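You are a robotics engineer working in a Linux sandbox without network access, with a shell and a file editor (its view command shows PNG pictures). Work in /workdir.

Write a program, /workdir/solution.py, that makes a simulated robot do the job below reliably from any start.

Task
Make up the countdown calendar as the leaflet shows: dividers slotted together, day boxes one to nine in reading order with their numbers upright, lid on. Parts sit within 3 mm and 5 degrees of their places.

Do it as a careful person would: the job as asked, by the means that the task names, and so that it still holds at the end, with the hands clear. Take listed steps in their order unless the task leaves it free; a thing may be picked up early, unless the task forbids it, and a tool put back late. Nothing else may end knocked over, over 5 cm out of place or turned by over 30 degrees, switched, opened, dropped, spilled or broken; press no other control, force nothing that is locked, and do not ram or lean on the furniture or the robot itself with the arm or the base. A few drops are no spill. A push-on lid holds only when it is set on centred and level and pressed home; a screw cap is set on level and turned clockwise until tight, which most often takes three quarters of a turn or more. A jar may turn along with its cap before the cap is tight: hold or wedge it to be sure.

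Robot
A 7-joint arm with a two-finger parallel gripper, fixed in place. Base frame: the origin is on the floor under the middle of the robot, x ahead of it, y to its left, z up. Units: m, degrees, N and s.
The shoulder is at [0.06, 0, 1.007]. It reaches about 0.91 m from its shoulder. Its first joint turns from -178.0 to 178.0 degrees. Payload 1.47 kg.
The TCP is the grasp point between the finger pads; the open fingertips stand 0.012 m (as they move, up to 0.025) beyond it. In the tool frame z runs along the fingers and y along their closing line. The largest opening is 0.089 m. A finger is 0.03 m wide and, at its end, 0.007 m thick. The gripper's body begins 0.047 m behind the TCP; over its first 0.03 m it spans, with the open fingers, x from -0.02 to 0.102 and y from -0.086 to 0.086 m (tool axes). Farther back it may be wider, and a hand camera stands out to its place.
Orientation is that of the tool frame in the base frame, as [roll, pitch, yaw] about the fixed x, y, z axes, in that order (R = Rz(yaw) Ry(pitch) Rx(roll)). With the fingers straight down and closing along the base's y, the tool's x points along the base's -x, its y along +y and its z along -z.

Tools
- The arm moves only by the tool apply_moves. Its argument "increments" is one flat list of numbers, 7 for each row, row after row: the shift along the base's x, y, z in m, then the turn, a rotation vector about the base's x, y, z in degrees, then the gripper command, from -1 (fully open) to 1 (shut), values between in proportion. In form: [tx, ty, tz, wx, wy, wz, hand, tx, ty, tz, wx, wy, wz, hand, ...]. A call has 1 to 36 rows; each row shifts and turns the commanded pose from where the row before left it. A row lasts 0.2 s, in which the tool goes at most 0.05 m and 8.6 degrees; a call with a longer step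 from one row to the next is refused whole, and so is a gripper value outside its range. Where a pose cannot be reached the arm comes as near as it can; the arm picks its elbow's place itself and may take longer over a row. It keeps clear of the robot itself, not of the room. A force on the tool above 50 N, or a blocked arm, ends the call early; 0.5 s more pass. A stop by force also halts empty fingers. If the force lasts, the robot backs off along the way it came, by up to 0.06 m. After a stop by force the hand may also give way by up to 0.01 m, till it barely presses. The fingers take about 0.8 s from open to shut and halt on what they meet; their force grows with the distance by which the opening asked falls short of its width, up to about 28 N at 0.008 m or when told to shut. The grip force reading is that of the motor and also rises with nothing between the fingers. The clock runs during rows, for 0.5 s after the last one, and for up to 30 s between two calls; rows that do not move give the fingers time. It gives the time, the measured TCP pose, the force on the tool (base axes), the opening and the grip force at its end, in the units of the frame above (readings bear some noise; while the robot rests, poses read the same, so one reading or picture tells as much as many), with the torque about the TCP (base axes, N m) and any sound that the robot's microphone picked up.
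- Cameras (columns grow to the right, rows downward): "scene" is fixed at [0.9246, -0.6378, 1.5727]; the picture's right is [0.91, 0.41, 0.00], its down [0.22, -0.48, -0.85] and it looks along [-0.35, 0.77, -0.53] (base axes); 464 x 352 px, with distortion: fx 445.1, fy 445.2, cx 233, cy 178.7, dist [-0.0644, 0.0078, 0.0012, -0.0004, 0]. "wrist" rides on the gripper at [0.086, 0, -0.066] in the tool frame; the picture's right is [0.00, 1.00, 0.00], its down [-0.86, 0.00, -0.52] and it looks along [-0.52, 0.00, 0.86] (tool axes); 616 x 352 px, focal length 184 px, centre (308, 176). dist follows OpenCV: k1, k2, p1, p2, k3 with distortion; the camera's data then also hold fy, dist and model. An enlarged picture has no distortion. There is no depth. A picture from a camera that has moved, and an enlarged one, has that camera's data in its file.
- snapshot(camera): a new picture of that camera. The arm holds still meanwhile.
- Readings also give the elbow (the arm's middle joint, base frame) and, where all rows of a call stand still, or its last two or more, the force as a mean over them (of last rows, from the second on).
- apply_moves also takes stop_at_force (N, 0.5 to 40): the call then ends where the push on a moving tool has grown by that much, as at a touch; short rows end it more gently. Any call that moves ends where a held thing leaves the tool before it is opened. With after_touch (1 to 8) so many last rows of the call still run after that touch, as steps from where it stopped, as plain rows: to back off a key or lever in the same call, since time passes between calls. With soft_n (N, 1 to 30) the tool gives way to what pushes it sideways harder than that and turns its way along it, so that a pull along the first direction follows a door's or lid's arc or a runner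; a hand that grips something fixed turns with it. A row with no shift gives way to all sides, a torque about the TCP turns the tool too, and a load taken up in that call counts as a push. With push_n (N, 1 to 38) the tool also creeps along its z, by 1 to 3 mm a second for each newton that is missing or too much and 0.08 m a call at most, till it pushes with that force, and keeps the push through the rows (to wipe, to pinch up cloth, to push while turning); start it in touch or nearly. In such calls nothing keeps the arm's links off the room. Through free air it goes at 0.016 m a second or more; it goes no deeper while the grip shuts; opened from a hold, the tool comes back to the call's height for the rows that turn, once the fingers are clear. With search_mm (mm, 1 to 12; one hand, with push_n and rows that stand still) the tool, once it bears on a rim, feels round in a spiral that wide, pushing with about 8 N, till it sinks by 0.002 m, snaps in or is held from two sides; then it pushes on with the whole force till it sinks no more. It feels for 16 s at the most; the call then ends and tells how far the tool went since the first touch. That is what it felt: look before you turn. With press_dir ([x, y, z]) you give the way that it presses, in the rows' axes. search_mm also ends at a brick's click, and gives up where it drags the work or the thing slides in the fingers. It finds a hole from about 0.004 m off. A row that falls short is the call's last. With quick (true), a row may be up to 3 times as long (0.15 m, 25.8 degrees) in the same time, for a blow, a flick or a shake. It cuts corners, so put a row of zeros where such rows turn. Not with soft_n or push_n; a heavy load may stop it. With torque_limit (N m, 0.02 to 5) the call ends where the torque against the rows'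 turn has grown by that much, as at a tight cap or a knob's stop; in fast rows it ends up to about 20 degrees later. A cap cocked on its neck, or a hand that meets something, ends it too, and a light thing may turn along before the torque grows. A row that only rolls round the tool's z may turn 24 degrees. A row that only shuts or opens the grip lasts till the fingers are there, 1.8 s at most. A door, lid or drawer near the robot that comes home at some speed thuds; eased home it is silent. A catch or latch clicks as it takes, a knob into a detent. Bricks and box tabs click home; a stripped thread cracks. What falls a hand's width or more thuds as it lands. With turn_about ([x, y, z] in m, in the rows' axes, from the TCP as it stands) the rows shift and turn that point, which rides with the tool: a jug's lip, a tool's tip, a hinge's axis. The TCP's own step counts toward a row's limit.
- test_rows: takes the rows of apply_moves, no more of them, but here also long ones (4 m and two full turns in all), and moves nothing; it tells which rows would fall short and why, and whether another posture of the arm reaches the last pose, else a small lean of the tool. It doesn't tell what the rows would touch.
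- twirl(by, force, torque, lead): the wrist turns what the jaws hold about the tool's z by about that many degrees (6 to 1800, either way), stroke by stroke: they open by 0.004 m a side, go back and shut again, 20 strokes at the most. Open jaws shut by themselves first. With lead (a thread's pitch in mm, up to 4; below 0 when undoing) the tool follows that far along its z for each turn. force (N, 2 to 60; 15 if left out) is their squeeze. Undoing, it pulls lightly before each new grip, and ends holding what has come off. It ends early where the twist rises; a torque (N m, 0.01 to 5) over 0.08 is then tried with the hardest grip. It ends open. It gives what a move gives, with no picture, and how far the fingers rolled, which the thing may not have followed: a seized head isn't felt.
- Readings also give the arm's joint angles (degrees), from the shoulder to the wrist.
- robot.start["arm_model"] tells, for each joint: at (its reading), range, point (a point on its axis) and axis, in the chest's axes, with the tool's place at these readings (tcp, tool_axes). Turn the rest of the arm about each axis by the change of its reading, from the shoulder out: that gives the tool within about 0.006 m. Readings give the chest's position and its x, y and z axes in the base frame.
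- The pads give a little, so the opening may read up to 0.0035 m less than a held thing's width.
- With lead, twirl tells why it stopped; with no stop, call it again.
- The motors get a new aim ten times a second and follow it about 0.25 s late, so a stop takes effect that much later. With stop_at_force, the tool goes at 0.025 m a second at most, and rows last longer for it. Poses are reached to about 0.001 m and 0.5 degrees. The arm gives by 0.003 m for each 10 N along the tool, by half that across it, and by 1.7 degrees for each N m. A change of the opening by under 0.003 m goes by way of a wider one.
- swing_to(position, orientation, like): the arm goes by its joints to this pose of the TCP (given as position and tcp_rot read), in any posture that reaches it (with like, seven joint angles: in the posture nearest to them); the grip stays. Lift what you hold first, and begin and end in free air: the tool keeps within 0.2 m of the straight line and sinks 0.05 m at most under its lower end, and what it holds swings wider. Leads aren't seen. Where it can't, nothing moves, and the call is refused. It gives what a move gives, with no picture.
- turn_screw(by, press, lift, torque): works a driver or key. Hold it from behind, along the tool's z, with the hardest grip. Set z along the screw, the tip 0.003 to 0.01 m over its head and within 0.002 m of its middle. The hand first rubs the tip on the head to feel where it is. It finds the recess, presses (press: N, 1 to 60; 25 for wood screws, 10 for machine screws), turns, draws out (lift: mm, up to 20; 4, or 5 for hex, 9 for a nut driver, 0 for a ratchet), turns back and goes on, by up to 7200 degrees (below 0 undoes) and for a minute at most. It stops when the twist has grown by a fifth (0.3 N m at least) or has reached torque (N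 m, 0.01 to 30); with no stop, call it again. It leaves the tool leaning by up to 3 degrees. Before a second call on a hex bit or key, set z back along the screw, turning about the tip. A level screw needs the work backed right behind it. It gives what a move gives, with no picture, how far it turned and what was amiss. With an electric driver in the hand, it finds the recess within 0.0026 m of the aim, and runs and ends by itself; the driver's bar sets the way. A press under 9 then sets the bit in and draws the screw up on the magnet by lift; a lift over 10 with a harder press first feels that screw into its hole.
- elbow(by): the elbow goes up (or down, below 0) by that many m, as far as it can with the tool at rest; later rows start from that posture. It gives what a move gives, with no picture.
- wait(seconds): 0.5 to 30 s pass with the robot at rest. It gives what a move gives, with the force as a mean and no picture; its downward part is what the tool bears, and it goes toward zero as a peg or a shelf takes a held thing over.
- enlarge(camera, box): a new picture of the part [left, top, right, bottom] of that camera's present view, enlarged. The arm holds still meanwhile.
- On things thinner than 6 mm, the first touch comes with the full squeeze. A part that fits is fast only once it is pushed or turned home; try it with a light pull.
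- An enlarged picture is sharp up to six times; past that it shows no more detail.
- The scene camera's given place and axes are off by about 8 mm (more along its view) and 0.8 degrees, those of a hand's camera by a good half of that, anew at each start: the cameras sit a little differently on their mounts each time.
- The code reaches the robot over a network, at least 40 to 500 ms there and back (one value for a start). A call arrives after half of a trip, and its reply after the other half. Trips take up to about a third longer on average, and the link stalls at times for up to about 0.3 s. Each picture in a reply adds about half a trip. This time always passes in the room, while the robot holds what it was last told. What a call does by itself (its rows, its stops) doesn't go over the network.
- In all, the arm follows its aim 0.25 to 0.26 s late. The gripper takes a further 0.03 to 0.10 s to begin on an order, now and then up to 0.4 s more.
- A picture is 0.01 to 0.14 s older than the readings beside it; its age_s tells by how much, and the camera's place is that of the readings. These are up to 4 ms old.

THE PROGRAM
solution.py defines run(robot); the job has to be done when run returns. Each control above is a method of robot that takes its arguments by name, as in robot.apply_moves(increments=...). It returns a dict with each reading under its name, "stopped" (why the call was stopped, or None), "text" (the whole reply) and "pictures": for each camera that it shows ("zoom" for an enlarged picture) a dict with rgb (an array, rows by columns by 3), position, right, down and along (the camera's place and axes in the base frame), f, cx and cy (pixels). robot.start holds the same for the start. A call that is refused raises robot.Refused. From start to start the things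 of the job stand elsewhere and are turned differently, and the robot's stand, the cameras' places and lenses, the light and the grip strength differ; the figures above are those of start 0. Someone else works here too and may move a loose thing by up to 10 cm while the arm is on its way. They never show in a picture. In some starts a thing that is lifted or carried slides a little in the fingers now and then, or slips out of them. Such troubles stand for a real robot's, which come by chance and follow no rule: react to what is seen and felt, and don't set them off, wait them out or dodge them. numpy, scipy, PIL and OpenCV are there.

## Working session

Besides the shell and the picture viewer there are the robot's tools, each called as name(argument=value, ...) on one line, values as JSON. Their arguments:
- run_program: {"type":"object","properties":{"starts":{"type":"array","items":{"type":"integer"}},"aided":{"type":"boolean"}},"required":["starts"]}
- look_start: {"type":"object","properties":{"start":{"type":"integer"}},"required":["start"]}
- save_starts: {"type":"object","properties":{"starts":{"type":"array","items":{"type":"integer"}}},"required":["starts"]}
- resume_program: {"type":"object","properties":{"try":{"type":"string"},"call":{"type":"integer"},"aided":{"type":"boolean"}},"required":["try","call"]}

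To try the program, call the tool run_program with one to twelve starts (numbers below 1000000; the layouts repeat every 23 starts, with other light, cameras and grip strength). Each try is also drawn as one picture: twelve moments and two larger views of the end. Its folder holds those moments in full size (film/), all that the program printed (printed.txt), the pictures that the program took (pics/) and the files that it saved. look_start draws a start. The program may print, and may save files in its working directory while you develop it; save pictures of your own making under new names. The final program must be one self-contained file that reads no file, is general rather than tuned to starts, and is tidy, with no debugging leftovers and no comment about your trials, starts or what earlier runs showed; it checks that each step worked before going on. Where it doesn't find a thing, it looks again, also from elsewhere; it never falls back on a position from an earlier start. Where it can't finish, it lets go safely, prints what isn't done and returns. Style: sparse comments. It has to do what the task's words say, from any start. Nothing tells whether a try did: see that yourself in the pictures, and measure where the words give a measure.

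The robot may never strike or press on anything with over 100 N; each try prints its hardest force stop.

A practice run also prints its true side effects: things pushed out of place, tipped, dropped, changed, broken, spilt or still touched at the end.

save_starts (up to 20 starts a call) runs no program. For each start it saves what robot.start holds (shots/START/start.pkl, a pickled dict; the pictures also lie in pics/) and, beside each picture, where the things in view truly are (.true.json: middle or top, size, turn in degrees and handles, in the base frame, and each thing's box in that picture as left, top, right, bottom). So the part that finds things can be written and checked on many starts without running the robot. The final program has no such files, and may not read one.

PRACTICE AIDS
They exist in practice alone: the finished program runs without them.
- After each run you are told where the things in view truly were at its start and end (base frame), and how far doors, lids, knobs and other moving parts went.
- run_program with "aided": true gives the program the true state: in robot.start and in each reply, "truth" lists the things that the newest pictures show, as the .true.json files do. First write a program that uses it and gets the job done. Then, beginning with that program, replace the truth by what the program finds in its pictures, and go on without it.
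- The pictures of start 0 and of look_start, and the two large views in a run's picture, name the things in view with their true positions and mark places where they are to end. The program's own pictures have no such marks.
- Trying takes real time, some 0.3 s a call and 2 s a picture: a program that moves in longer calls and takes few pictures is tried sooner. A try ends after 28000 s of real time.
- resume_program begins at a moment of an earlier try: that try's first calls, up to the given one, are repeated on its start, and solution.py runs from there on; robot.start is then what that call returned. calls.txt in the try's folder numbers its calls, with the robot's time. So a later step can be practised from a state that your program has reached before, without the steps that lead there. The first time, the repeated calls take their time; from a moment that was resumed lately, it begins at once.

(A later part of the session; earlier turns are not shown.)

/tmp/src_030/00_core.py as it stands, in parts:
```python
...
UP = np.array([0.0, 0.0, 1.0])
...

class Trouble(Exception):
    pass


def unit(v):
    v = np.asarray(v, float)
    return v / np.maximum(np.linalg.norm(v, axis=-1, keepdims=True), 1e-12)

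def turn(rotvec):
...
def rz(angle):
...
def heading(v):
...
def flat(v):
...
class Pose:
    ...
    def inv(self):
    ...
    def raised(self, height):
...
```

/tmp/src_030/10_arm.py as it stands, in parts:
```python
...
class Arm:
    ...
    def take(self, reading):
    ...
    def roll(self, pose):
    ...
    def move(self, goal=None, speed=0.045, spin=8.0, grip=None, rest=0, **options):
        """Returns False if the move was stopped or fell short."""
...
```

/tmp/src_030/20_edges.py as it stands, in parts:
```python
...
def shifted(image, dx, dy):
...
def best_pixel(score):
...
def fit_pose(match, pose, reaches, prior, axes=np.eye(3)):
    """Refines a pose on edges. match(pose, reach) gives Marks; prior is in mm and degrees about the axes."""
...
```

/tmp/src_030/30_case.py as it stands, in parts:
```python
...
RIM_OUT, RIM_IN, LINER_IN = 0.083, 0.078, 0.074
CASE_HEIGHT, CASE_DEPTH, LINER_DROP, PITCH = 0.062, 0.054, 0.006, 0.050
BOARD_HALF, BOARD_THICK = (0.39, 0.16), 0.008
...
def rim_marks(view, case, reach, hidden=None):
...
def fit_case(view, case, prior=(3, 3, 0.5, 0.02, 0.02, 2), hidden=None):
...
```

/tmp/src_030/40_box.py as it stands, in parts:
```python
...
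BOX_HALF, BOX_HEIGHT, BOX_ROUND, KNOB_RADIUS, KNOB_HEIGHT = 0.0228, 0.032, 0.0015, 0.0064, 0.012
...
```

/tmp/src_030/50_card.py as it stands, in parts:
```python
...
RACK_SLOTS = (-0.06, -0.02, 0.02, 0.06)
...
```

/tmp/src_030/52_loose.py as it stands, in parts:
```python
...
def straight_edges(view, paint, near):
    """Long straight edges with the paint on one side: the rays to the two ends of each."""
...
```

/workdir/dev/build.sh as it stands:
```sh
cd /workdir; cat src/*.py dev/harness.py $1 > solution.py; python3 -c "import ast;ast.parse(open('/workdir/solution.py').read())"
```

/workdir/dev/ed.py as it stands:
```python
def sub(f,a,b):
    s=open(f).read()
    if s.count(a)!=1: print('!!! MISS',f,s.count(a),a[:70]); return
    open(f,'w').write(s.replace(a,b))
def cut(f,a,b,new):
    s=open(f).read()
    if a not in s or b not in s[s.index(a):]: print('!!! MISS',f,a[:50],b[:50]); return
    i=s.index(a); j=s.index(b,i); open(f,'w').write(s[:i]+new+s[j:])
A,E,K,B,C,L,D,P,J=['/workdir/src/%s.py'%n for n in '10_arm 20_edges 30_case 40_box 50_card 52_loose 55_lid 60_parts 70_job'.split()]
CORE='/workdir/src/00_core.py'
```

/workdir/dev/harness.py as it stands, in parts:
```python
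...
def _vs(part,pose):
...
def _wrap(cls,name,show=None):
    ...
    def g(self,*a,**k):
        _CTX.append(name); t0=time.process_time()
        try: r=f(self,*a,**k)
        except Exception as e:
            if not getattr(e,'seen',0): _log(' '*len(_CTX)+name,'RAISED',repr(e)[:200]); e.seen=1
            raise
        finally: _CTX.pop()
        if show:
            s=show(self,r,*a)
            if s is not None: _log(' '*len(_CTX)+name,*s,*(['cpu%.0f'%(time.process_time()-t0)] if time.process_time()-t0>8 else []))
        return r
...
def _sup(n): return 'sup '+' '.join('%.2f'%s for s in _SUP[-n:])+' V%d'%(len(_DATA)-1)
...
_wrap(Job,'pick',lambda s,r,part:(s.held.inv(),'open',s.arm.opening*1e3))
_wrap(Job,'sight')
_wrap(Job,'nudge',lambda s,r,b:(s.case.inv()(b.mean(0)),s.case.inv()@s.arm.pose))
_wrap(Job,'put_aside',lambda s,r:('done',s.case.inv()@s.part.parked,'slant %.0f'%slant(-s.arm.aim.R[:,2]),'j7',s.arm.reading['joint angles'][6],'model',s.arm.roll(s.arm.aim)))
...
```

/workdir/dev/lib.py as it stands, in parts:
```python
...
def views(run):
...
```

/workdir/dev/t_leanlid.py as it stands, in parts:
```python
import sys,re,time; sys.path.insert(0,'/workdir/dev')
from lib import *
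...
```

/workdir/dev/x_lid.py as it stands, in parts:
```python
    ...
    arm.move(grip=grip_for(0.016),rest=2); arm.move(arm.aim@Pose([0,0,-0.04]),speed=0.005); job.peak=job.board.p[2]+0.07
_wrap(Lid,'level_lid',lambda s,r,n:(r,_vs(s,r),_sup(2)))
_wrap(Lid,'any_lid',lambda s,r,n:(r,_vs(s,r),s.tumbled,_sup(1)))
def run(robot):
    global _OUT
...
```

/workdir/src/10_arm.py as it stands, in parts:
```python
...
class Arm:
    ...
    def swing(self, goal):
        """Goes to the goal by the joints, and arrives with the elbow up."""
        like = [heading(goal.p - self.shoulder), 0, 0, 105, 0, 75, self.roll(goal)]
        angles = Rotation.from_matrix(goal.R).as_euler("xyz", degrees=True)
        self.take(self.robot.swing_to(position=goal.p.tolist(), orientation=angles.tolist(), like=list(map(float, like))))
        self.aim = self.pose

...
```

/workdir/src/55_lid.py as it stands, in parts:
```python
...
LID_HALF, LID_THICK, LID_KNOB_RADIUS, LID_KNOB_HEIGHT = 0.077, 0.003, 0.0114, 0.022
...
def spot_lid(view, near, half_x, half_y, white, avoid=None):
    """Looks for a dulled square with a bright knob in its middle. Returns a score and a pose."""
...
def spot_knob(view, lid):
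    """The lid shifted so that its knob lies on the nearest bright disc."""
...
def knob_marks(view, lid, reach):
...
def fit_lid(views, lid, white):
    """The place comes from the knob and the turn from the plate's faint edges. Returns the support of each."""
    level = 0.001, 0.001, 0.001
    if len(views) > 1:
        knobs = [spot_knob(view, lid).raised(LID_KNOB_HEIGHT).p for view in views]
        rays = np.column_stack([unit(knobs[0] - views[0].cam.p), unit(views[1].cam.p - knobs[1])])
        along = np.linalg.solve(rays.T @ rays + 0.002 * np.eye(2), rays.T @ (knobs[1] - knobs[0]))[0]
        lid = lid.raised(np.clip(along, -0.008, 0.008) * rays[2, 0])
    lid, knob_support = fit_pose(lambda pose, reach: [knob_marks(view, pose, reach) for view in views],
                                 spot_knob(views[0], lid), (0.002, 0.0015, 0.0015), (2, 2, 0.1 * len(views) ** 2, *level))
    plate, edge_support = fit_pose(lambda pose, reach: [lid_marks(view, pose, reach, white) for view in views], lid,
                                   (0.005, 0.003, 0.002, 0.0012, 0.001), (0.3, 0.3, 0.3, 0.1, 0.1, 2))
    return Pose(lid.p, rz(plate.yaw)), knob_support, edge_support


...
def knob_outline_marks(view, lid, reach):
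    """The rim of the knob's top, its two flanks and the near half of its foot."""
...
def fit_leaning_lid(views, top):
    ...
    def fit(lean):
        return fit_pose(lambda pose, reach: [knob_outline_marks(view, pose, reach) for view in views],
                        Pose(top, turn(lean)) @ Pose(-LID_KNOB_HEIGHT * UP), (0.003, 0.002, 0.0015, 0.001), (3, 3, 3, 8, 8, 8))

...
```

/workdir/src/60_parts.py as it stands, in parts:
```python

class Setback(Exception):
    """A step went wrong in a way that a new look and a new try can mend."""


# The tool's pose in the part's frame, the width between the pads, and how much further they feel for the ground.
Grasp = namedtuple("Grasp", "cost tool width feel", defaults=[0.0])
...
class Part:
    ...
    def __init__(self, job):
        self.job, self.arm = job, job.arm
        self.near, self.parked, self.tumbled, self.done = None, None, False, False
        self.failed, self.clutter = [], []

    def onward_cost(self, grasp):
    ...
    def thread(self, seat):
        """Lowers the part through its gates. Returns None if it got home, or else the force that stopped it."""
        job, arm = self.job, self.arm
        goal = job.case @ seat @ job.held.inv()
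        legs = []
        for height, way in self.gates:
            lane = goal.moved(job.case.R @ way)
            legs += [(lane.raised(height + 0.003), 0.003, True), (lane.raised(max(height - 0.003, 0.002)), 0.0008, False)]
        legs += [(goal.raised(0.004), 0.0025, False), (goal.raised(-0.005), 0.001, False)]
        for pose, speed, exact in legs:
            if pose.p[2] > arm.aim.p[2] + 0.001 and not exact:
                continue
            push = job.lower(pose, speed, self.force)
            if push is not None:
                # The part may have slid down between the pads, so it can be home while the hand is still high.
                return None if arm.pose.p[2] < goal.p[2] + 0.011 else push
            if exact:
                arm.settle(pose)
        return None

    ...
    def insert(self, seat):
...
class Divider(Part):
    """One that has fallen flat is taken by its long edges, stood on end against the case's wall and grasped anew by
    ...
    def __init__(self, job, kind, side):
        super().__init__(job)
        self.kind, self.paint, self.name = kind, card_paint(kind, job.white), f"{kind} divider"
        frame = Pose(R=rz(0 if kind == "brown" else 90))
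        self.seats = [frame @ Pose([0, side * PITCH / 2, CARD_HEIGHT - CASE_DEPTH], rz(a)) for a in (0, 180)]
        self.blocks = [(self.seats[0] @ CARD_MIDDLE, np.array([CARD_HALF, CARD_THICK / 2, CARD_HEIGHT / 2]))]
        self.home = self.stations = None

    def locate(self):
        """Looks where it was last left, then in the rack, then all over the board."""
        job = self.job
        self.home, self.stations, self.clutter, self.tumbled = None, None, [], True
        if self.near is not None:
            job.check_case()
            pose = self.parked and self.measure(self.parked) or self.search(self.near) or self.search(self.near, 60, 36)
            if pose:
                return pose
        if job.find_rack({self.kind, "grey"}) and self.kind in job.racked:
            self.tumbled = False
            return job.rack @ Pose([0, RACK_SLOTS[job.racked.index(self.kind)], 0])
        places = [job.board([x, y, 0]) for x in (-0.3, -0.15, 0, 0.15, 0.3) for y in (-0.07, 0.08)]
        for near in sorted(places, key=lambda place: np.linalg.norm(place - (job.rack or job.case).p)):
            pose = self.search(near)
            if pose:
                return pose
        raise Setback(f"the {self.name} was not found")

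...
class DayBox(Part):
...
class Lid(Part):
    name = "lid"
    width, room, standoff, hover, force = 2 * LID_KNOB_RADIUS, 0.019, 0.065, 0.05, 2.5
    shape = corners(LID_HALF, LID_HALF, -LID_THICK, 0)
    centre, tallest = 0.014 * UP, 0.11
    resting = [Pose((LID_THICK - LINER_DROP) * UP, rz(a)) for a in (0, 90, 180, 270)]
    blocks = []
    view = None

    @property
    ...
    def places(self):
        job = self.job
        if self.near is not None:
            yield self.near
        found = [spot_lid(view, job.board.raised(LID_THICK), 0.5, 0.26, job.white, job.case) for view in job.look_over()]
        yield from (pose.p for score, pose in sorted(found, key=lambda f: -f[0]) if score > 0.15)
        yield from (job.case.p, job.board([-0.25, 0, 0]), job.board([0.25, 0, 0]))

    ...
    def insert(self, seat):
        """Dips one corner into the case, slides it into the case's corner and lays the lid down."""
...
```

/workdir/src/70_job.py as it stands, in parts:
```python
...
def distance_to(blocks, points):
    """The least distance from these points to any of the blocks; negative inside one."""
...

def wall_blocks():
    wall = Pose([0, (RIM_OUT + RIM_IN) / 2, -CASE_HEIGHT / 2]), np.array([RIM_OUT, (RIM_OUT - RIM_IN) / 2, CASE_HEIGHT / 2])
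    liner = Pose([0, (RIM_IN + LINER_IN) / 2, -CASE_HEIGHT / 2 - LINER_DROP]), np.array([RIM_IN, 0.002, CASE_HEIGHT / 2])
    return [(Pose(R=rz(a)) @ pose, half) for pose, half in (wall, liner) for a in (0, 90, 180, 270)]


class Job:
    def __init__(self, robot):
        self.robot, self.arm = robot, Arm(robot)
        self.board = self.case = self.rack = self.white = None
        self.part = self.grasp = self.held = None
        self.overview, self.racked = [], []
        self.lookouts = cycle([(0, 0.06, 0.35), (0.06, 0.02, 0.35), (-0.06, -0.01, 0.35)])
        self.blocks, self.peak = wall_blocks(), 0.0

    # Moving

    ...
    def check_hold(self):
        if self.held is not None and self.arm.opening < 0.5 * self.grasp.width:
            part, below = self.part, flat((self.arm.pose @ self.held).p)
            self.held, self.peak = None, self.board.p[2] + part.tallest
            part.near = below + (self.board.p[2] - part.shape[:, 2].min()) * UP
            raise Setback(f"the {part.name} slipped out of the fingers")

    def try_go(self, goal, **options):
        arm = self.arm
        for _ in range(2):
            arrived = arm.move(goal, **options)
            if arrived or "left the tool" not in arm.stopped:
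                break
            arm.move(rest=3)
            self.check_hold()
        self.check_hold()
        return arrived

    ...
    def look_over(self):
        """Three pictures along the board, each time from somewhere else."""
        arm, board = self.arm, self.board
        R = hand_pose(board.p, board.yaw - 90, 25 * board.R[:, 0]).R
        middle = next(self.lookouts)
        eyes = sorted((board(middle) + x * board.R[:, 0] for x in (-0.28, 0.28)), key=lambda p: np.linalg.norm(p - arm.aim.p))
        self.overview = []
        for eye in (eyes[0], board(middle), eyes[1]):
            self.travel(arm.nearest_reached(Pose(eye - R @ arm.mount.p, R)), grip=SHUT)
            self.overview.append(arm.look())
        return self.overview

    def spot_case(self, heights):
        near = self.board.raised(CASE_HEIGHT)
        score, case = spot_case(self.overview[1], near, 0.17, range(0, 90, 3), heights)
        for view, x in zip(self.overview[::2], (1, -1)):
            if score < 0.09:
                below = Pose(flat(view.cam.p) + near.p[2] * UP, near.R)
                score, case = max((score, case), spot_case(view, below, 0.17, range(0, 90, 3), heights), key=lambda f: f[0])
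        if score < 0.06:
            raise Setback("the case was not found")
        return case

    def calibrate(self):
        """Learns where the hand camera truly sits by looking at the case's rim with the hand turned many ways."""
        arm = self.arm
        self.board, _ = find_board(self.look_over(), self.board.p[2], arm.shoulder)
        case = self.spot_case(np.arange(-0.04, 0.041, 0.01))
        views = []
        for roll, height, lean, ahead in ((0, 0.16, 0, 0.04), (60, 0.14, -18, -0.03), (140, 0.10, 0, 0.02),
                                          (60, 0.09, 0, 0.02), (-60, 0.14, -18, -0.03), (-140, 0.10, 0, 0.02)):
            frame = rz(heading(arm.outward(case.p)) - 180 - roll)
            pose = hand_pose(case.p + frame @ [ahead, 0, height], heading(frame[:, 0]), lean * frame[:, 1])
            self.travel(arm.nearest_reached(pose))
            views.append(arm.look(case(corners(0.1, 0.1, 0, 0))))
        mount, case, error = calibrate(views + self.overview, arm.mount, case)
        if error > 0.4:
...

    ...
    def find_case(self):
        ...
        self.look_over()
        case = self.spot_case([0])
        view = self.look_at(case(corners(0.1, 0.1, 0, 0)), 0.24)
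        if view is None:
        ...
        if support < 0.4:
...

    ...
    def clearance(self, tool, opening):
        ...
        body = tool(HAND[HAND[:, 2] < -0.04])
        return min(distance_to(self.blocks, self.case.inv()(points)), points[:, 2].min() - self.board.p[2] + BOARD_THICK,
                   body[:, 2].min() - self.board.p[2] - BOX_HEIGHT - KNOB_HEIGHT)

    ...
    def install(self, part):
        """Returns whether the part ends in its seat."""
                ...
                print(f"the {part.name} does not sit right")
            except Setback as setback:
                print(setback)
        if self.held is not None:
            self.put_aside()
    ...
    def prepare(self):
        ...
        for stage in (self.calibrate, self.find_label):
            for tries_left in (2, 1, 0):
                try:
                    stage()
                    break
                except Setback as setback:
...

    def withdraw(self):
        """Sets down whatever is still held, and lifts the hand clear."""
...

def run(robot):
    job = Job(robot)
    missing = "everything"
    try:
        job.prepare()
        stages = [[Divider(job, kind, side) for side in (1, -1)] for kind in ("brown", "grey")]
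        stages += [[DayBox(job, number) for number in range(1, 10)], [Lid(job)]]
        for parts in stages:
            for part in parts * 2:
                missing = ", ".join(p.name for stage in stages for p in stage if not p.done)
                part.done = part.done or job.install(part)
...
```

```bash
cd /workdir && cat src/30_case.py src/50_card.py src/52_loose.py; awk 'length>120{print FILENAME":"FNR": "length}' src/*.py
```

```text
# The case's frame lies in the middle of its rim, with the label toward -y.
RIM_OUT, RIM_IN, LINER_IN = 0.083, 0.078, 0.074
CASE_HEIGHT, CASE_DEPTH, LINER_DROP, PITCH = 0.062, 0.054, 0.006, 0.050
BOARD_HALF, BOARD_THICK = (0.39, 0.16), 0.008


def find_board(views, z, shoulder):
    """The board's pose, y pointing away from the robot, and the share of it that shows green."""
    plan = Plan(Pose([shoulder[0], shoulder[1], z]), 1.1, 1.1, 0.008)
    green, seen = 0.0, 0.0
    for view in views:
        image, valid = plan.of(view)
        t = tint(image)
        green = green + valid * ((t[..., 0] < -0.10) & (np.abs(t[..., 1]) < 0.35))
        seen = seen + valid
    votes = np.where(green > 0, 1.0, -0.25 * (seen > 0)).astype(np.float32)
    size = tuple(int(2 * half / plan.step) | 1 for half in BOARD_HALF)
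    found = []
    for angle in range(0, 180, 2):
        image, point = plan.turned(votes, angle)
        value, where = best_pixel(cv2.blur(image, size, borderType=cv2.BORDER_CONSTANT))
        found.append((value, angle, point(*where)))
    value, angle, middle = max(found, key=lambda f: f[0])
    if rz(angle)[:, 1] @ (middle - shoulder) < 0:
        angle += 180
    return Pose(middle, rz(angle)), value


def spot_case(view, near, spread, angles, heights):
    """Looks for the rim's bright square. Returns a score and a pose."""
    best = (-1.0, near)
    step = 0.002
    band, side, length = 0.0055 / step, (RIM_OUT + RIM_IN) / 2 / step, int(0.14 / step) | 1
    for dz in heights:
        centre = view.cam.p + (near.p - view.cam.p) * (1 - dz / (view.cam.p[2] - near.p[2]))
        plan = Plan(Pose(centre, near.R), spread + 0.125, spread + 0.125, step)
        image, valid = plan.of(view)
        layers = np.dstack([np.log(image[..., 2] + 10), valid]).astype(np.float32)
        for angle in angles:
            both, point = plan.turned(layers, angle)
            light, ok = both[..., 0], both[..., 1] > 0.99
            sides = []
            for dx, dy in ((1, 0), (0, 1)):
                a, b = (light - shifted(light, s * band * dx, s * band * dy) for s in (1, -1))
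                ridge = np.where(ok, np.clip(np.minimum(a, b), -0.1, 0.3), 0.03).astype(np.float32)
                ridge = cv2.blur(ridge, (1, length) if dx else (length, 1))
                sides += [shifted(ridge, s * side * dx, s * side * dy) for s in (1, -1)]
            sides = np.sort(sides, 0)
            value, where = best_pixel((sides[0] + 2 * sides[1] + sides[2]) / 4)
            if value > best[0]:
                best = (value, Pose(point(*where), near.R @ rz(angle)))
    return best


def rim_marks(view, case, reach, hidden=None):
    points, places, normals, weights = [], [], [], []
    pixels = max(reach / view.pixel_size(case.p), 1.2)
    for half, sign in ((RIM_OUT, 1), (RIM_IN, -1)):
        model = square(half, 0, 0.003, 0.006)
        edges = placed(case, model)
        uv, normal = across(view, edges)
        steps, profile = profiles(view, uv, normal, pixels + 2)
        offset, height = peaks(steps, sign * slope(profile[..., 2]), pixels)
        ok = view.inside(uv, 3) & ~hidden_by_hand(view, edges[:, :3])
        if hidden is not None:
            ok &= ~hidden(edges[:, :3])
        points.append(model[ok, :3])
        places.append((uv + offset[:, None] * normal)[ok])
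        normals.append(normal[ok])
        weights.append(np.clip(height[ok] / 8, 0, 1))
    return Marks(view, *map(np.concatenate, (points, places, normals, weights)))


def fit_case(view, case, prior=(3, 3, 0.5, 0.02, 0.02, 2), hidden=None):
    return fit_pose(lambda pose, reach: [rim_marks(view, pose, reach, hidden)], case,
                    (0.003, 0.002, 0.0012, 0.001), prior)


def calibrate(views, mount, case):
    """The camera's true mount and the case's pose, from pictures of the rim taken with the hand turned many ways."""
    marks = []
    for view in views:
        _, pose = spot_case(view, case, 0.035, (-3, -1, 1, 3), np.arange(-0.02, 0.021, 0.005))
        pose, support = fit_case(view, pose, (5, 5, 5, 1, 1, 2))
        if support > 0.45:
            marks.append(rim_marks(view, pose, 0.001))
    if len(marks) < 4:
        raise Trouble("the case's rim was not seen often enough to calibrate the camera")
    weight = np.concatenate([m.weight for m in marks])

    def changed(x):
        return mount @ Pose(x[:3] / 1000, turn(x[3:6])), case.moved(x[6:9] / 1000, [0, 0, x[9]])

    def residuals(x):
        trial_mount, trial_case = changed(x)
        for m in marks:
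            m.view.cam = m.view.tool @ trial_mount
        return np.concatenate([m.errors(trial_case) for m in marks]), weight

    for scale in (10, 3, 1, 0.4, 0.4):
        x, errors = solve(residuals, 10, scale, [10] * 3 + [2] * 3 + [20] * 3 + [5])
        mount, case = changed(x)
    for view in views:
        view.cam = view.tool @ mount
    return mount, case, float(np.median(np.abs(errors)))


def rim_white(views, case):
    """The colour of white in this light."""
    points = case(square((RIM_OUT + RIM_IN) / 2, 0, 0.004)[:, :3])
    colours = []
    for view in views:
        uv = view.project(points)
        colours.append(view.sample(uv[view.inside(uv) & ~hidden_by_hand(view, points)]))
    colours = np.vstack(colours)
    level = colours.max(1)
    return np.median(tint(colours[level <= max(240, np.percentile(level, 15))]), 0)


def label_share(view, case, white):
    """The share of the case's front wall that shows red."""
    x, z = np.meshgrid(np.linspace(-0.062, 0.062, 32), np.linspace(-0.044, -0.016, 8))
    points = case(np.column_stack([x.ravel(), np.full(x.size, -RIM_OUT), z.ravel()]))
    colour = tint(view.sample(view.project(points))) - white
    return float(np.mean((colour[:, 0] > 0.4) & (colour[:, 0] > -0.9 * colour[:, 1])))


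# A divider's frame lies in the middle of its top edge, with x along it. The rack's lies level with the top edges.
CARD_HALF, CARD_THICK, CARD_HEIGHT = 0.077, 0.002, 0.034
CARD_TINTS = {"brown": (0.23, -0.40), "grey": (0.0, 0.03)}
RACK_HALF, RACK_TOP, RACK_RAILS = (0.066, 0.076), 0.040, 0.020
RACK_SLOTS = (-0.06, -0.02, 0.02, 0.06)


def card_paint(kind, white, tolerance=0.16):
    return Paint(white + CARD_TINTS[kind], tolerance)


def rack_blocks(rack, kinds):
    """The base, the rails and the dividers in the rack, each as a pose and its half sizes."""
    blocks = [([0, 0, -RACK_TOP], [*RACK_HALF, RACK_TOP - CARD_HEIGHT - 0.003])]
    blocks += [([x, 0, -RACK_TOP], [0.006, RACK_HALF[1], RACK_RAILS]) for x in (-0.06, 0.06)]
    blocks += [([0, y, -RACK_TOP], [CARD_HALF, 0.003, RACK_TOP]) for y, kind in zip(RACK_SLOTS, kinds) if kind]
    return [(rack @ Pose(middle), np.array(half)) for middle, half in blocks]


def ridge_of(image, width):
    """How much each pixel stands out from those this many rows above and below it."""
    image = image.astype(np.float32)
    above, below = (np.linalg.norm(image - shifted(image, 0, s * width), axis=-1) for s in (1, -1))
    return np.minimum(above, below) / np.sqrt(image.mean(-1) + 20)


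def spot_rack(view, board, white, avoid):
    """The rack is a patch of bare wood on the green board, crossed by thin bright lines."""
    plan = Plan(board.raised(RACK_RAILS), 0.46, 0.24, 0.002)
    image, valid = plan.of(view)
    bare = np.clip((tint(image) - white)[..., 0] / 0.12 + 1.3, 0, 1)
    valid &= np.abs(avoid.inv()(plan.points)[..., :2]).max(-1) > RIM_OUT + 0.005
    layers = np.dstack([(bare - 0.5) * valid, np.log(image[..., 2] + 10)]).astype(np.float32)
    found = []
    for angle in range(0, 180, 3):
        both, point = plan.turned(layers, angle)
        wood, light = both[..., 0], both[..., 1]
        inner = cv2.blur(wood, (61, 69))
        sides = [shifted(cv2.blur(wood, (9, 69)), s * 40, 0) for s in (1, -1)]
        ends = [shifted(cv2.blur(wood, (61, 5)), 0, s * 42) for s in (1, -1)]
        lines = cv2.blur(np.clip(2 * light - shifted(light, 0, 3) - shifted(light, 0, -3), -0.3, 1), (65, 1))
        lines = cv2.dilate(lines, np.ones((69, 1), np.uint8))
        value, where = best_pixel(inner - (sum(sides) + np.minimum(*ends)) / 3 + 0.5 * lines)
        found.append((value, angle, point(*where)))
    value, angle, middle = max(found, key=lambda f: f[0])
    return value, Pose(middle, board.R @ rz(wrap(angle, 180))).raised(RACK_TOP - RACK_RAILS)


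def fit_rack(view, near, white, expected):
    """The rack's pose from the dividers of the expected kinds in it, and the kind of divider in each slot."""
    found = []
    for frame in (near, near @ Pose(R=rz(90))):
        plan = Plan(frame, 0.11, 0.10, 0.0005)
        image, valid = plan.of(view)
        ridge = np.clip(ridge_of(image, 5) / 3, 0, 1) * valid
        layers = [(ridge * card_paint(kind, white)(image)).astype(np.float32) for kind in expected]
        for angle in np.arange(-6, 6.1, 0.5):
            turned, (point, *_) = zip(*(plan.turned(layer, angle) for layer in layers))
            lines = np.max([cv2.blur(layer, (309, 1)) for layer in turned], 0)
            value, where = best_pixel(sum(shifted(lines, 0, int(y / plan.step)) for y in RACK_SLOTS)[150:-150, 180:-180])
            found.append((value, Pose(point(where[0] + 180, where[1] + 150), frame.R @ rz(angle))))
    value, rack = max(found, key=lambda f: f[0])
    kinds = []
    for y in RACK_SLOTS:
        x = np.r_[-0.074:-0.067:8j, 0.067:0.074:8j, -0.02:0.02:8j]
        colours = view.sample(view.project(rack(np.column_stack([x, y + 0 * x, 0 * x]))))
        shares = {kind: np.mean(card_paint(kind, white)(colours)) for kind in CARD_TINTS}
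        kind = max(shares, key=shares.get)
        kinds.append(kind if shares[kind] > 0.4 else None)
    return rack, kinds, value


def edge_strip(view, card, x, y):
    """The picture on the plane of a divider's top edge: one row for each y, one column for each x."""
    grid = np.stack([*np.meshgrid(x, y), np.zeros((len(y), len(x)))], -1)
    uv = view.project(card(grid))
    return view.sample(uv), view.inside(uv, 1)


def card_line(view, card, reach, paint):
    """Marks on the middle line of a divider's top edge."""
    step = 0.00025
    x, y = np.arange(-0.073, 0.073, 0.0005), np.arange(-reach - 0.003, reach + 0.003, step)
    strip, valid = edge_strip(view, card, x, y)
    worth = cv2.blur((np.clip(ridge_of(strip, 9) / 2, 0, 1) * paint(strip) * valid).astype(np.float32), (17, 9))
    worth = worth[12:-12, 4::8]
    model = np.column_stack([x[4::8], np.zeros((worth.shape[1], 2))])
    _, normal = across(view, placed(card, np.hstack([model, np.tile([1, 0, 0], (len(model), 1))])))
    found = card(model + y[12 + worth.argmax(0), None] * [0, 1, 0])
    ok = view.inside(view.project(found)) & ~hidden_by_hand(view, found)
    return Marks(view, model[ok], view.project(found)[ok], normal[ok], np.clip(worth.max(0) / 0.5, 0, 1)[ok])


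def card_end(view, card, side, reach, paint):
    """A mark on one end of a divider's top edge."""
    end = np.array([[side * CARD_HALF, 0, 0]])
    ray = card.inv()(view.cam.p) - end[0]
    x = side * (CARD_HALF + np.linalg.norm(ray) / ray[2] * np.arange(-reach - 0.003, reach + 0.003, 0.0001))
    strip, valid = edge_strip(view, card, x, np.array([-0.0027, -0.0022, -0.0003, 0, 0.0003, 0.0022, 0.0027]))
    middle, beside = strip[2:5].mean(0), strip[[0, 1, 5, 6]].mean(0)
    n = int(np.clip(15000 * view.pixel_size(card(end[0])), 3, 14))
    noise = np.sqrt(middle.mean() + 20)

    def change(values):
        kernel = np.r_[np.ones(n), 0, -np.ones(n)] / n
        return np.linalg.norm([np.convolve(channel, kernel, "same") for channel in values.T], axis=0) / noise

    ridge = np.tanh(np.linalg.norm(middle - beside, axis=1) / noise / 1.5)
    inside = np.convolve(paint(middle) * ridge, np.r_[np.zeros(24), np.ones(21)] / 21, "same") * valid.all(0)
    worth = (np.minimum(change(middle), change(middle - beside)) * inside)[30:-30]
    worth *= np.exp(-0.7 * np.linspace(-1, 1, len(worth)) ** 2)
    uv = view.project(card([[x[30 + worth.argmax()], 0, 0]]))
    normal = unit(view.project(card(end * 1.001)) - view.project(card(end)))
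    return Marks(view, end, uv, normal, 8 * np.clip([worth.max() / 0.8], 0, 1) ** 2)


def fit_card(view, card, paint):
    """A divider that stands in the rack, seen from within its own plane."""
    level = 0.01, 0.01, 0.01
    card, _ = fit_pose(lambda pose, reach: [card_line(view, pose, reach, paint)], card,
                       (0.006, 0.003, 0.0015), (0.01, 5, *level, 3), card.R)

    def match(pose, reach):
        return [card_line(view, pose, 0.0015, paint)] + [card_end(view, pose, side, reach, paint) for side in (1, -1)]

    return fit_pose(match, card, (0.008, 0.003, 0.0015), (5, 1, *level, 1), card.R)


# A loose divider is described by a frame in its middle, with x along it and y across its thickness.
CARD_MIDDLE = Pose(-CARD_HEIGHT / 2 * UP)


def straight_edges(view, paint, near):
    """Long straight edges with the paint on one side: the rays to the two ends of each."""
    found = cv2.createLineSegmentDetector().detect((16 * np.sqrt(view.rgb[..., 0])).astype(np.uint8))[0]
    ends = np.zeros((0, 2, 2)) if found is None else found.reshape(-1, 2, 2)
    ends = ends[np.linalg.norm(ends[:, 1] - ends[:, 0], axis=1) * view.pixel_size(near) > 0.025]
    beside = 2.5 * unit(ends[:, 1] - ends[:, 0])[:, ::-1] * [1, -1]
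    points = np.linspace(ends[:, 0], ends[:, 1], 9)
    like = np.maximum(*(paint(view.sample(points + s * beside)).mean(0) for s in (1, -1)))
    return unit(view.on_plane(ends[like > 0.4], near[2] - 0.1) - view.cam.p)


def lines_in_space(views, paint, near):
    """The middles and directions of the lines on which the straight edges of two pictures could lie."""
    middles, directions = [], []
    for (a, rays_a), (b, rays_b) in combinations([(view.cam.p, straight_edges(view, paint, near)) for view in views], 2):
        rays_a, rays_b = rays_a[:, None], rays_b[None]
        plane_a, plane_b = (unit(np.cross(rays[..., :1, :], rays[..., 1:, :])) for rays in (rays_a, rays_b))
        crossing = np.cross(plane_a, plane_b)
        ends_a = a + rays_a * ((plane_b @ (b - a)) / (rays_a * plane_b).sum(-1))[..., None]
        ends_b = b + rays_b * ((plane_a @ (a - b)) / (rays_b * plane_a).sum(-1))[..., None]
        along_a, along_b = ((ends * unit(crossing)).sum(-1) for ends in (ends_a, ends_b))
        low, high = np.maximum(along_a.min(-1), along_b.min(-1)), np.minimum(along_a.max(-1), along_b.max(-1))
        direction = unit(crossing[..., 0, :])
        middle = ends_a[..., 0, :] + ((low + high) / 2 - along_a[..., 0])[..., None] * direction
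        ok = (high - low > 0.02) & (np.linalg.norm(crossing[..., 0, :], axis=-1) > 0.1)
        ok &= (np.abs(middle - near) < [0.17, 0.17, 0.09]).all(-1)
        middles.append(middle[ok])
        directions.append(direction[ok])
    return np.vstack(middles), np.vstack(directions)


def card_judge(views, paint):
    """A function that rates many plates at once: sharp edges all round, and even paint within."""
    layers = []
    for view in views:
        image = cv2.GaussianBlur(np.sqrt(view.rgb + 10), (0, 0), 1)
        dx, dy = (cv2.Sobel(image, -1, *order) / 8 for order in ((1, 0), (0, 1)))
        layers.append(np.dstack([(dx * dx).sum(-1), (dx * dy).sum(-1), (dy * dy).sum(-1), paint(view.rgb)]))

    def judge(middles, along, up, reach, with_ends):
        def at(x, z):
            return middles[:, None] + x[:, None] * along[:, None] + z[:, None] * up[:, None]

        x, z = (np.ravel(g) for g in np.meshgrid(np.linspace(-reach, reach, 12), [-CARD_HEIGHT / 2, CARD_HEIGHT / 2]))
        sides = [(at(x, z), along)]
        if with_ends:
            sides.append((at(np.repeat([-CARD_HALF, CARD_HALF], 4), np.tile(np.linspace(-0.012, 0.012, 4), 2)), up))
        total = 0.0
        for view, layer in zip(views, layers):
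            xx, _, yy, like = view.sample(view.project(at(x, 0.4 * z)), layer).T
            facing = np.abs((np.cross(along, up) * unit(view.cam.p - middles)).sum(1))
            even = (like / (1 + (xx + yy) / 0.02 * np.minimum(facing / 0.6, 1) ** 4)).mean(0)
            for (points, way), weight in zip(sides, (1, 0.5)):
                uv = view.project(points)
                u, v = unit(view.project(points + 1e-3 * way[:, None]) - uv).T
                xx, xy, yy, _ = view.sample(uv, layer).T
                sharp = np.sqrt(np.maximum(xx * v * v - 2 * xy * u * v + yy * u * u, 0))
                skew = np.sqrt(np.maximum(xx * u * u + 2 * xy * u * v + yy * v * v, 0))
                total = total + weight * even * (np.tanh((sharp - 2 * skew).clip(0) / 0.3) * view.inside(uv).T).mean(0)
        return total / len(views)

    return judge


def plate_marks(view, plate, reach, paint):
    eye = plate.inv()(view.cam.p)
    rim = np.array([[-1, 0, -1], [1, 0, -1], [1, 0, 1], [-1, 0, 1]]) * [CARD_HALF, 0, CARD_HEIGHT / 2]
    rim = rim[::-1] if eye[1] > 0 else rim
    model = np.vstack([line(rim[i - 1], rim[i], 0.004 if i % 2 else 0.0015)[1:-1] for i in range(4)])
    outward = np.cross(model[:, 3:], [0, np.sign(eye[1]), 0])
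    model[:, 1] = -np.sign(eye[1] * ((eye - model[:, :3]) * outward).sum(1)) * CARD_THICK / 2
    edges = placed(plate, model)
    uv, normal = across(view, edges)
    pixels = max(reach / view.pixel_size(plate.p), 1.2)
    steps, profile = profiles(view, uv, normal, pixels + 3)
    contrast = np.linalg.norm(slope(profile), axis=-1) / np.sqrt(profile.mean(-1) + 20)
    like = np.pad(paint(profile), ((0, 0), (0, 4)), mode="edge")[:, 4:]
    offset, height = peaks(steps, np.sqrt(contrast), pixels, like)
    ok = view.inside(uv, 3) & ~hidden_by_hand(view, edges[:, :3])
    return Marks(view, model[ok, :3], (uv + offset[:, None] * normal)[ok], normal[ok], np.clip(height[ok] / 0.6, 0, 1))


def slot_signs(views, plate):
    """How plainly two slots cut into the plate's upper edge."""
    x, z = np.meshgrid([-PITCH / 2, PITCH / 2], np.linspace(0.004, 0.012, 5))
    signs = []
    for view in views:
        left, *middle, right = (view.sample(view.project(plate(np.stack([x + dx, 0 * x, z], -1))))
                                for dx in (-0.005, -0.001, 0, 0.001, 0.005))
        apart = np.max([np.minimum(*(np.linalg.norm(m - beside, axis=-1) for beside in (left, right))) for m in middle], 0)
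        signs.append(np.tanh(apart / np.sqrt(left.mean(-1) + 20) / 2).mean(0))
    return float(np.sort(signs, 0)[-2:].mean(0).min())


def fit_loose_card(views, card, kind, white):
    """A divider in any attitude. Returns its pose and the support that it has; the slots tell its top from its bottom."""
    paint = card_paint(kind, white, 0.22)
    plate, support = fit_pose(lambda pose, reach: [plate_marks(view, pose, reach, paint) for view in views],
                              card @ CARD_MIDDLE, (0.003, 0.002, 0.0012, 0.001), (3, 3, 3, 3, 3, 3))
    over = Pose(R=turn([180, 0, 0]))
    slots, plate = max(((slot_signs(views, pose), pose) for pose in (plate, plate @ over)), key=lambda f: f[0])
    return (plate @ over if kind == "grey" else plate) @ CARD_MIDDLE.inv(), support * (0.6 + 0.4 * slots)


def plates_on_lines(judge, middles, along, rolls):
    """The few likeliest plates that have a long edge on one of the lines and are rolled about it by one of the angles."""
    level = unit(np.cross(along, UP))
    angles = np.radians(rolls)[:, None, None]
    ups = np.cos(angles) * level + np.sin(angles) * np.cross(along, level)
    scores = np.array([judge(middles + CARD_HEIGHT / 2 * up, along, up, 0.03, False) for up in ups])
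    best = np.argsort(-scores.max(0))[:60]
    along, up = along[best], ups[scores.argmax(0)[best], best]
    middles = middles[best] + CARD_HEIGHT / 2 * up + np.arange(-0.066, 0.067, 0.0015)[:, None, None] * along
    scores = np.array([judge(middle, along, up, 0.071, True) for middle in middles])
    plates = []
    for i in np.argsort(-scores.max(0)):
        plate = Pose(middles[scores[:, i].argmax(), i], np.column_stack([along[i], np.cross(up[i], along[i]), up[i]]))
        if all(np.linalg.norm(plate.p - other.p) > 0.004 for other in plates):
            plates.append(plate)
    return plates[:5]


def find_loose_cards(views, kind, white, near):
    """Dividers in any attitude near a point, from pictures taken from several sides; the surest first."""
    paint = card_paint(kind, white, 0.22)
    judge = card_judge(views, paint)
    middles, along = lines_in_space(views, paint, near)
    sectors = [(-25, 25), (25, 155), (155, 205), (205, 335)] if len(middles) else []
    found = [fit_loose_card(views, plate @ CARD_MIDDLE.inv(), kind, white)
             for sector in sectors for plate in plates_on_lines(judge, middles, along, np.arange(*sector, 4))]
    return [card for card, support in sorted(found, key=lambda f: -f[1]) if support > 0.5]
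src/10_arm.py:194: 122
src/50_card.py:62: 121
src/52_loose.py:21: 121
src/52_loose.py:96: 123
src/52_loose.py:102: 122
src/52_loose.py:112: 122
src/55_lid.py:94: 122
src/55_lid.py:142: 127
src/60_parts.py:66: 122
src/60_parts.py:406: 121
src/70_job.py:16: 124
src/70_job.py:17: 121
src/70_job.py:126: 126
src/70_job.py:139: 124
src/70_job.py:240: 121
```

```bash
cd /workdir && cat > /tmp/e.py <<'EOF'
import sys; sys.path.insert(0,'/workdir/dev')
from ed import *
sub(CORE,'''class Trouble(Exception):
    pass
''','''class Trouble(Exception):
    """The job can't go on."""


class Setback(Exception):
    """A step went wrong in a way that a new look and a new try can mend."""
''')
sub(P,'''class Setback(Exception):
    """A step went wrong in a way that a new look and a new try can mend."""


''','\n')
sub(K,"raise Trouble(\"the case's rim","raise Setback(\"the case's rim")
sub(K,"def rim_marks(view, case, reach, hidden=None):","def rim_marks(view, case, reach):")
sub(K,'''        if hidden is not None:
            ok &= ~hidden(edges[:, :3])
''','')
sub(K,'''def fit_case(view, case, prior=(3, 3, 0.5, 0.02, 0.02, 2), hidden=None):
    return fit_pose(lambda pose, reach: [rim_marks(view, pose, reach, hidden)], case,
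                    (0.003, 0.002, 0.0012, 0.001), prior)''','''def fit_case(view, case, prior=(3, 3, 0.5, 0.02, 0.02, 2)):
    return fit_pose(lambda pose, reach: [rim_marks(view, pose, reach)], case, (0.003, 0.002, 0.0012, 0.001), prior)''')
sub(A,'''        self.take(self.robot.swing_to(position=goal.p.tolist(), orientation=angles.tolist(), like=list(map(float, like))))''',
'''        self.take(self.robot.swing_to(position=goal.p.tolist(), orientation=angles.tolist(), like=like.tolist()))''')
sub(A,"like = [heading(goal.p - self.shoulder), 0, 0, 105, 0, 75, self.roll(goal)]","like = np.array([heading(goal.p - self.shoulder), 0, 0, 105, 0, 75, self.roll(goal)])")
sub(C,'''            value, where = best_pixel(sum(shifted(lines, 0, int(y / plan.step)) for y in RACK_SLOTS)[150:-150, 180:-180])''',
'''            comb = sum(shifted(lines, 0, int(y / plan.step)) for y in RACK_SLOTS)
            value, where = best_pixel(comb[150:-150, 180:-180])''')
sub(L,'''    for (a, rays_a), (b, rays_b) in combinations([(view.cam.p, straight_edges(view, paint, near)) for view in views], 2):''',
'''    sights = [(view.cam.p, straight_edges(view, paint, near)) for view in views]
    for (a, rays_a), (b, rays_b) in combinations(sights, 2):''')
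sub(L,"(np.linalg.norm(m - beside, axis=-1) for beside in (left, right))) for m in middle], 0)","(np.linalg.norm(m - side, axis=-1) for side in (left, right))) for m in middle], 0)")
sub(L,'"""A divider in any attitude. Returns its pose and the support that it has; the slots tell its top from its bottom."""','"""The pose of a divider in any attitude, and the support that it has. The slots tell its top from its bottom."""')
sub(L,'"""The few likeliest plates that have a long edge on one of the lines and are rolled about it by one of the angles."""','"""The likeliest plates that have a long edge on one of the lines and are rolled about it by one of the angles."""')
sub(D,'''    lid, knob_support = fit_pose(lambda pose, reach: [knob_marks(view, pose, reach) for view in views],
                                 spot_knob(views[0], lid), (0.002, 0.0015, 0.0015), (2, 2, 0.1 * len(views) ** 2, *level))''',
'''    prior = 2, 2, 0.1 * len(views) ** 2, 0.001, 0.001, 0.001
    lid, knob_support = fit_pose(lambda pose, reach: [knob_marks(view, pose, reach) for view in views],
                                 spot_knob(views[0], lid), (0.002, 0.0015, 0.0015), prior)''')
sub(D,"    level = 0.001, 0.001, 0.001\n","")
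sub(D,'''        return fit_pose(lambda pose, reach: [knob_outline_marks(view, pose, reach) for view in views],
                        Pose(top, turn(lean)) @ Pose(-LID_KNOB_HEIGHT * UP), (0.003, 0.002, 0.0015, 0.001), (3, 3, 3, 8, 8, 8))''',
'''        start = Pose(top, turn(lean)) @ Pose(-LID_KNOB_HEIGHT * UP)
        return fit_pose(lambda pose, reach: [knob_outline_marks(view, pose, reach) for view in views], start,
                        (0.003, 0.002, 0.0015, 0.001), (3, 3, 3, 8, 8, 8))''')
sub(P,'''            legs += [(lane.raised(height + 0.003), 0.003, True), (lane.raised(max(height - 0.003, 0.002)), 0.0008, False)]''',
'''            above, below = lane.raised(height + 0.003), lane.raised(max(height - 0.003, 0.002))
            legs += [(above, 0.003, True), (below, 0.0008, False)]''')
sub(P,'''        found = [spot_lid(view, job.board.raised(LID_THICK), 0.5, 0.26, job.white, job.case) for view in job.look_over()]''',
'''        level = job.board.raised(LID_THICK)
        found = [spot_lid(view, level, 0.5, 0.26, job.white, job.case) for view in job.look_over()]''')
cut(J,"def wall_blocks():","class Job",'''def wall_blocks():
    thick, high = (RIM_OUT - RIM_IN) / 2, CASE_HEIGHT / 2
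    wall = Pose([0, RIM_IN + thick, -high]), np.array([RIM_OUT, thick, high])
    liner = Pose([0, (RIM_IN + LINER_IN) / 2, -high - LINER_DROP]), np.array([RIM_IN, 0.002, high])
    return [(Pose(R=rz(a)) @ pose, half) for pose, half in (wall, liner) for a in (0, 90, 180, 270)]


''')
sub(J,'''        eyes = sorted((board(middle) + x * board.R[:, 0] for x in (-0.28, 0.28)), key=lambda p: np.linalg.norm(p - arm.aim.p))
        self.overview = []
        for eye in (eyes[0], board(middle), eyes[1]):''','''        way = board.R[:, 0] * (1 if board.inv()(arm.aim.p)[0] < middle[0] else -1)
        self.overview = []
        for eye in board(middle) + np.outer([-0.28, 0, 0.28], way):''')
cut(J,"    def spot_case(self, heights):","        if score < 0.06:",'''    def rough_case(self, heights):
        near, angles = self.board.raised(CASE_HEIGHT), range(0, 90, 3)
        score, case = spot_case(self.overview[1], near, 0.17, angles, heights)
        for view in self.overview[::2]:
            if score < 0.09:
                below = Pose(flat(view.cam.p) + near.p[2] * UP, near.R)
                score, case = max((score, case), spot_case(view, below, 0.17, angles, heights), key=lambda f: f[0])
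''')
sub(J,"case = self.spot_case(np.arange","case = self.rough_case(np.arange")
sub(J,"case = self.spot_case([0])","case = self.rough_case([0])")
sub(J,'''        return min(distance_to(self.blocks, self.case.inv()(points)), points[:, 2].min() - self.board.p[2] + BOARD_THICK,
                   body[:, 2].min() - self.board.p[2] - BOX_HEIGHT - KNOB_HEIGHT)''','''        table, knobs = self.board.p[2] - BOARD_THICK, self.board.p[2] + BOX_HEIGHT + KNOB_HEIGHT
        walls = distance_to(self.blocks, self.case.inv()(points))
        return min(walls, points[:, 2].min() - table, body[:, 2].min() - knobs)''')
sub(J,'''        for _ in range(2):
            arrived = arm.move(goal, **options)
            if arrived or "left the tool" not in arm.stopped:
                break''','''        for tries_left in (2, 1, 0):
            arrived = arm.move(goal, **options)
            if arrived or "left the tool" not in arm.stopped or not tries_left:
                break''')
sub(J,'''        self.blocks, self.peak = wall_blocks(), 0.0
''','''        self.blocks, self.peak = wall_blocks(), 0.0
        self.undone = ["the whole job"]
''')
sub(J,'''    def withdraw(self):''','''    def make_up(self):
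        """Goes stage by stage. A part that won't go in is tried once more at the end of its stage."""
        stages = [[Divider(self, kind, side) for side in (1, -1)] for kind in ("brown", "grey")]
        stages += [[DayBox(self, number) for number in range(1, 10)], [Lid(self)]]
        self.undone = sum(stages, [])
        for parts in stages:
            for part in 2 * parts:
                if part in self.undone and self.install(part):
                    self.undone.remove(part)
            if any(part in self.undone for part in parts):
                return

    def withdraw(self):''')
s=open(J).read(); i=s.index("def run(robot):")
open(J,'w').write(s[:i]+'''def run(robot):
    job = Job(robot)
    try:
        job.prepare()
        job.make_up()
    except Exception as error:
        print(f"{type(error).__name__}: {error}")
    job.withdraw()
    print(f"Not done: {', '.join(map(str, job.undone))}." if job.undone else "The calendar is made up.")
''')
sub(P,'''        self.near, self.parked, self.tumbled, self.done = None, None, False, False
        self.failed, self.clutter = [], []
''','''        self.near, self.parked, self.tumbled = None, None, False
        self.failed, self.clutter = [], []

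    def __str__(self):
        return self.name
''')
import re
for f in (P,J):
    s=open(f).read()
    s=s.replace('the {part.name}','{part}').replace('the {self.name}','{self}').replace('{self.name}','{self}')
    open(f,'w').write(s)
sub(P,'f"{kind} divider"','f"a {kind} divider"')
sub(P,'name = "lid"','name = "the lid"')
EOF
python /tmp/e.py; awk 'length>120{print FILENAME":"FNR": "length}' src/*.py; grep -n '{part}\|{self}' src/*.py
cat > dev/unused.py <<'EOF'
import ast,glob,re
src=''.join(open(f).read() for f in sorted(glob.glob('/workdir/src/*.py')))
t=ast.parse(src)
names=set()
for n in ast.walk(t):
    if isinstance(n,(ast.FunctionDef,ast.ClassDef)): names.add(n.name)
    if isinstance(n,ast.Name) and isinstance(n.ctx,ast.Store): names.add(n.id)
    if isinstance(n,ast.Attribute) and isinstance(n.ctx,ast.Store): names.add(n.attr)
    if isinstance(n,ast.alias): names.add(n.asname or n.name)
loads={n.id for n in ast.walk(t) if isinstance(n,ast.Name) and isinstance(n.ctx,ast.Load)}|{n.attr for n in ast.walk(t) if isinstance(n,ast.Attribute) and isinstance(n.ctx,ast.Load)}
print('never read:',sorted(n for n in names-loads if not n.startswith('__')))
for f in ast.walk(t):
    if isinstance(f,ast.FunctionDef):
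        st={n.id for n in ast.walk(f) if isinstance(n,ast.Name) and isinstance(n.ctx,ast.Store)}|{a.arg for a in f.args.args}
        ld={n.id for n in ast.walk(f) if isinstance(n,ast.Name) and isinstance(n.ctx,ast.Load)}
        u=st-ld-{'_','self'}
        if u: print(f.name,u)
import builtins
print('undefined:',{n.id for n in ast.walk(t) if isinstance(n,ast.Name) and isinstance(n.ctx,ast.Load)}-names-set(dir(builtins))-{a.arg for f in ast.walk(t) if isinstance(f,(ast.FunctionDef,ast.Lambda)) for a in f.args.args+[x for x in (f.args.vararg,f.args.kwarg) if x]}-{h.name for h in ast.walk(t) if isinstance(h,ast.ExceptHandler)})
print('attrs never set:',sorted({n.attr for n in ast.walk(t) if isinstance(n,ast.Attribute) and isinstance(n.value,ast.Name) and n.value.id in('self','job','arm','part')}-names))
EOF
python dev/unused.py
```

```text
src/60_parts.py:145:        raise Setback(f"{self} was not found")
src/60_parts.py:333:        raise Setback(f"{self} was not found")
src/70_job.py:45:            raise Setback(f"{part} slipped out of the fingers")
src/70_job.py:299:            raise Setback(f"the fingers could not get round {part}")
src/70_job.py:305:            raise Setback(f"{part} is no longer where it was seen")
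src/70_job.py:315:            raise Setback(f"the fingers met something on their way to {part}")
src/70_job.py:321:            raise Setback(f"the grasp of {part} failed")
src/70_job.py:417:        raise Setback(f"{part} has to be grasped anew")
src/70_job.py:452:        raise Trouble(f"there is no room to set {part} down")
src/70_job.py:465:                print(f"{part} does not sit right")
never read: ['_', 'run']
undefined: set()
attrs never set: []
```

```bash
cd /workdir && cat > /tmp/e.py <<'EOF'
import sys; sys.path.insert(0,'/workdir/dev')
from ed import *
H='/workdir/dev/harness.py'
sub(H,"repr(e)[:200]); e.seen=1","repr(e)[:200],'' if isinstance(e,(Setback,Trouble)) else traceback.format_exc()); e.seen=1")
sub(H,"_wrap(Job,'sight')\n","_wrap(Job,'sight');_wrap(Job,'make_up');_wrap(Job,'prepare')\n_wrap(Lid,'level_lid',lambda s,r,n:None if r else ('none',_sup(2)))\n_wrap(Lid,'any_lid',lambda s,r,n:(r,_vs(s,r),s.tumbled,_sup(1)))\n")
sub('/workdir/dev/x_lid.py',"_wrap(Lid,'level_lid',lambda s,r,n:(r,_vs(s,r),_sup(2)))\n_wrap(Lid,'any_lid',lambda s,r,n:(r,_vs(s,r),s.tumbled,_sup(1)))\n","")
sub(J,'''            except Setback as setback:
                print(setback)
        if self.held''','''            except (Setback, self.robot.Refused) as setback:
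                print(setback)
        if self.held''')
EOF
python /tmp/e.py; sh dev/build.sh; cp -r src /tmp/src_032
```

```text
(no output)
```

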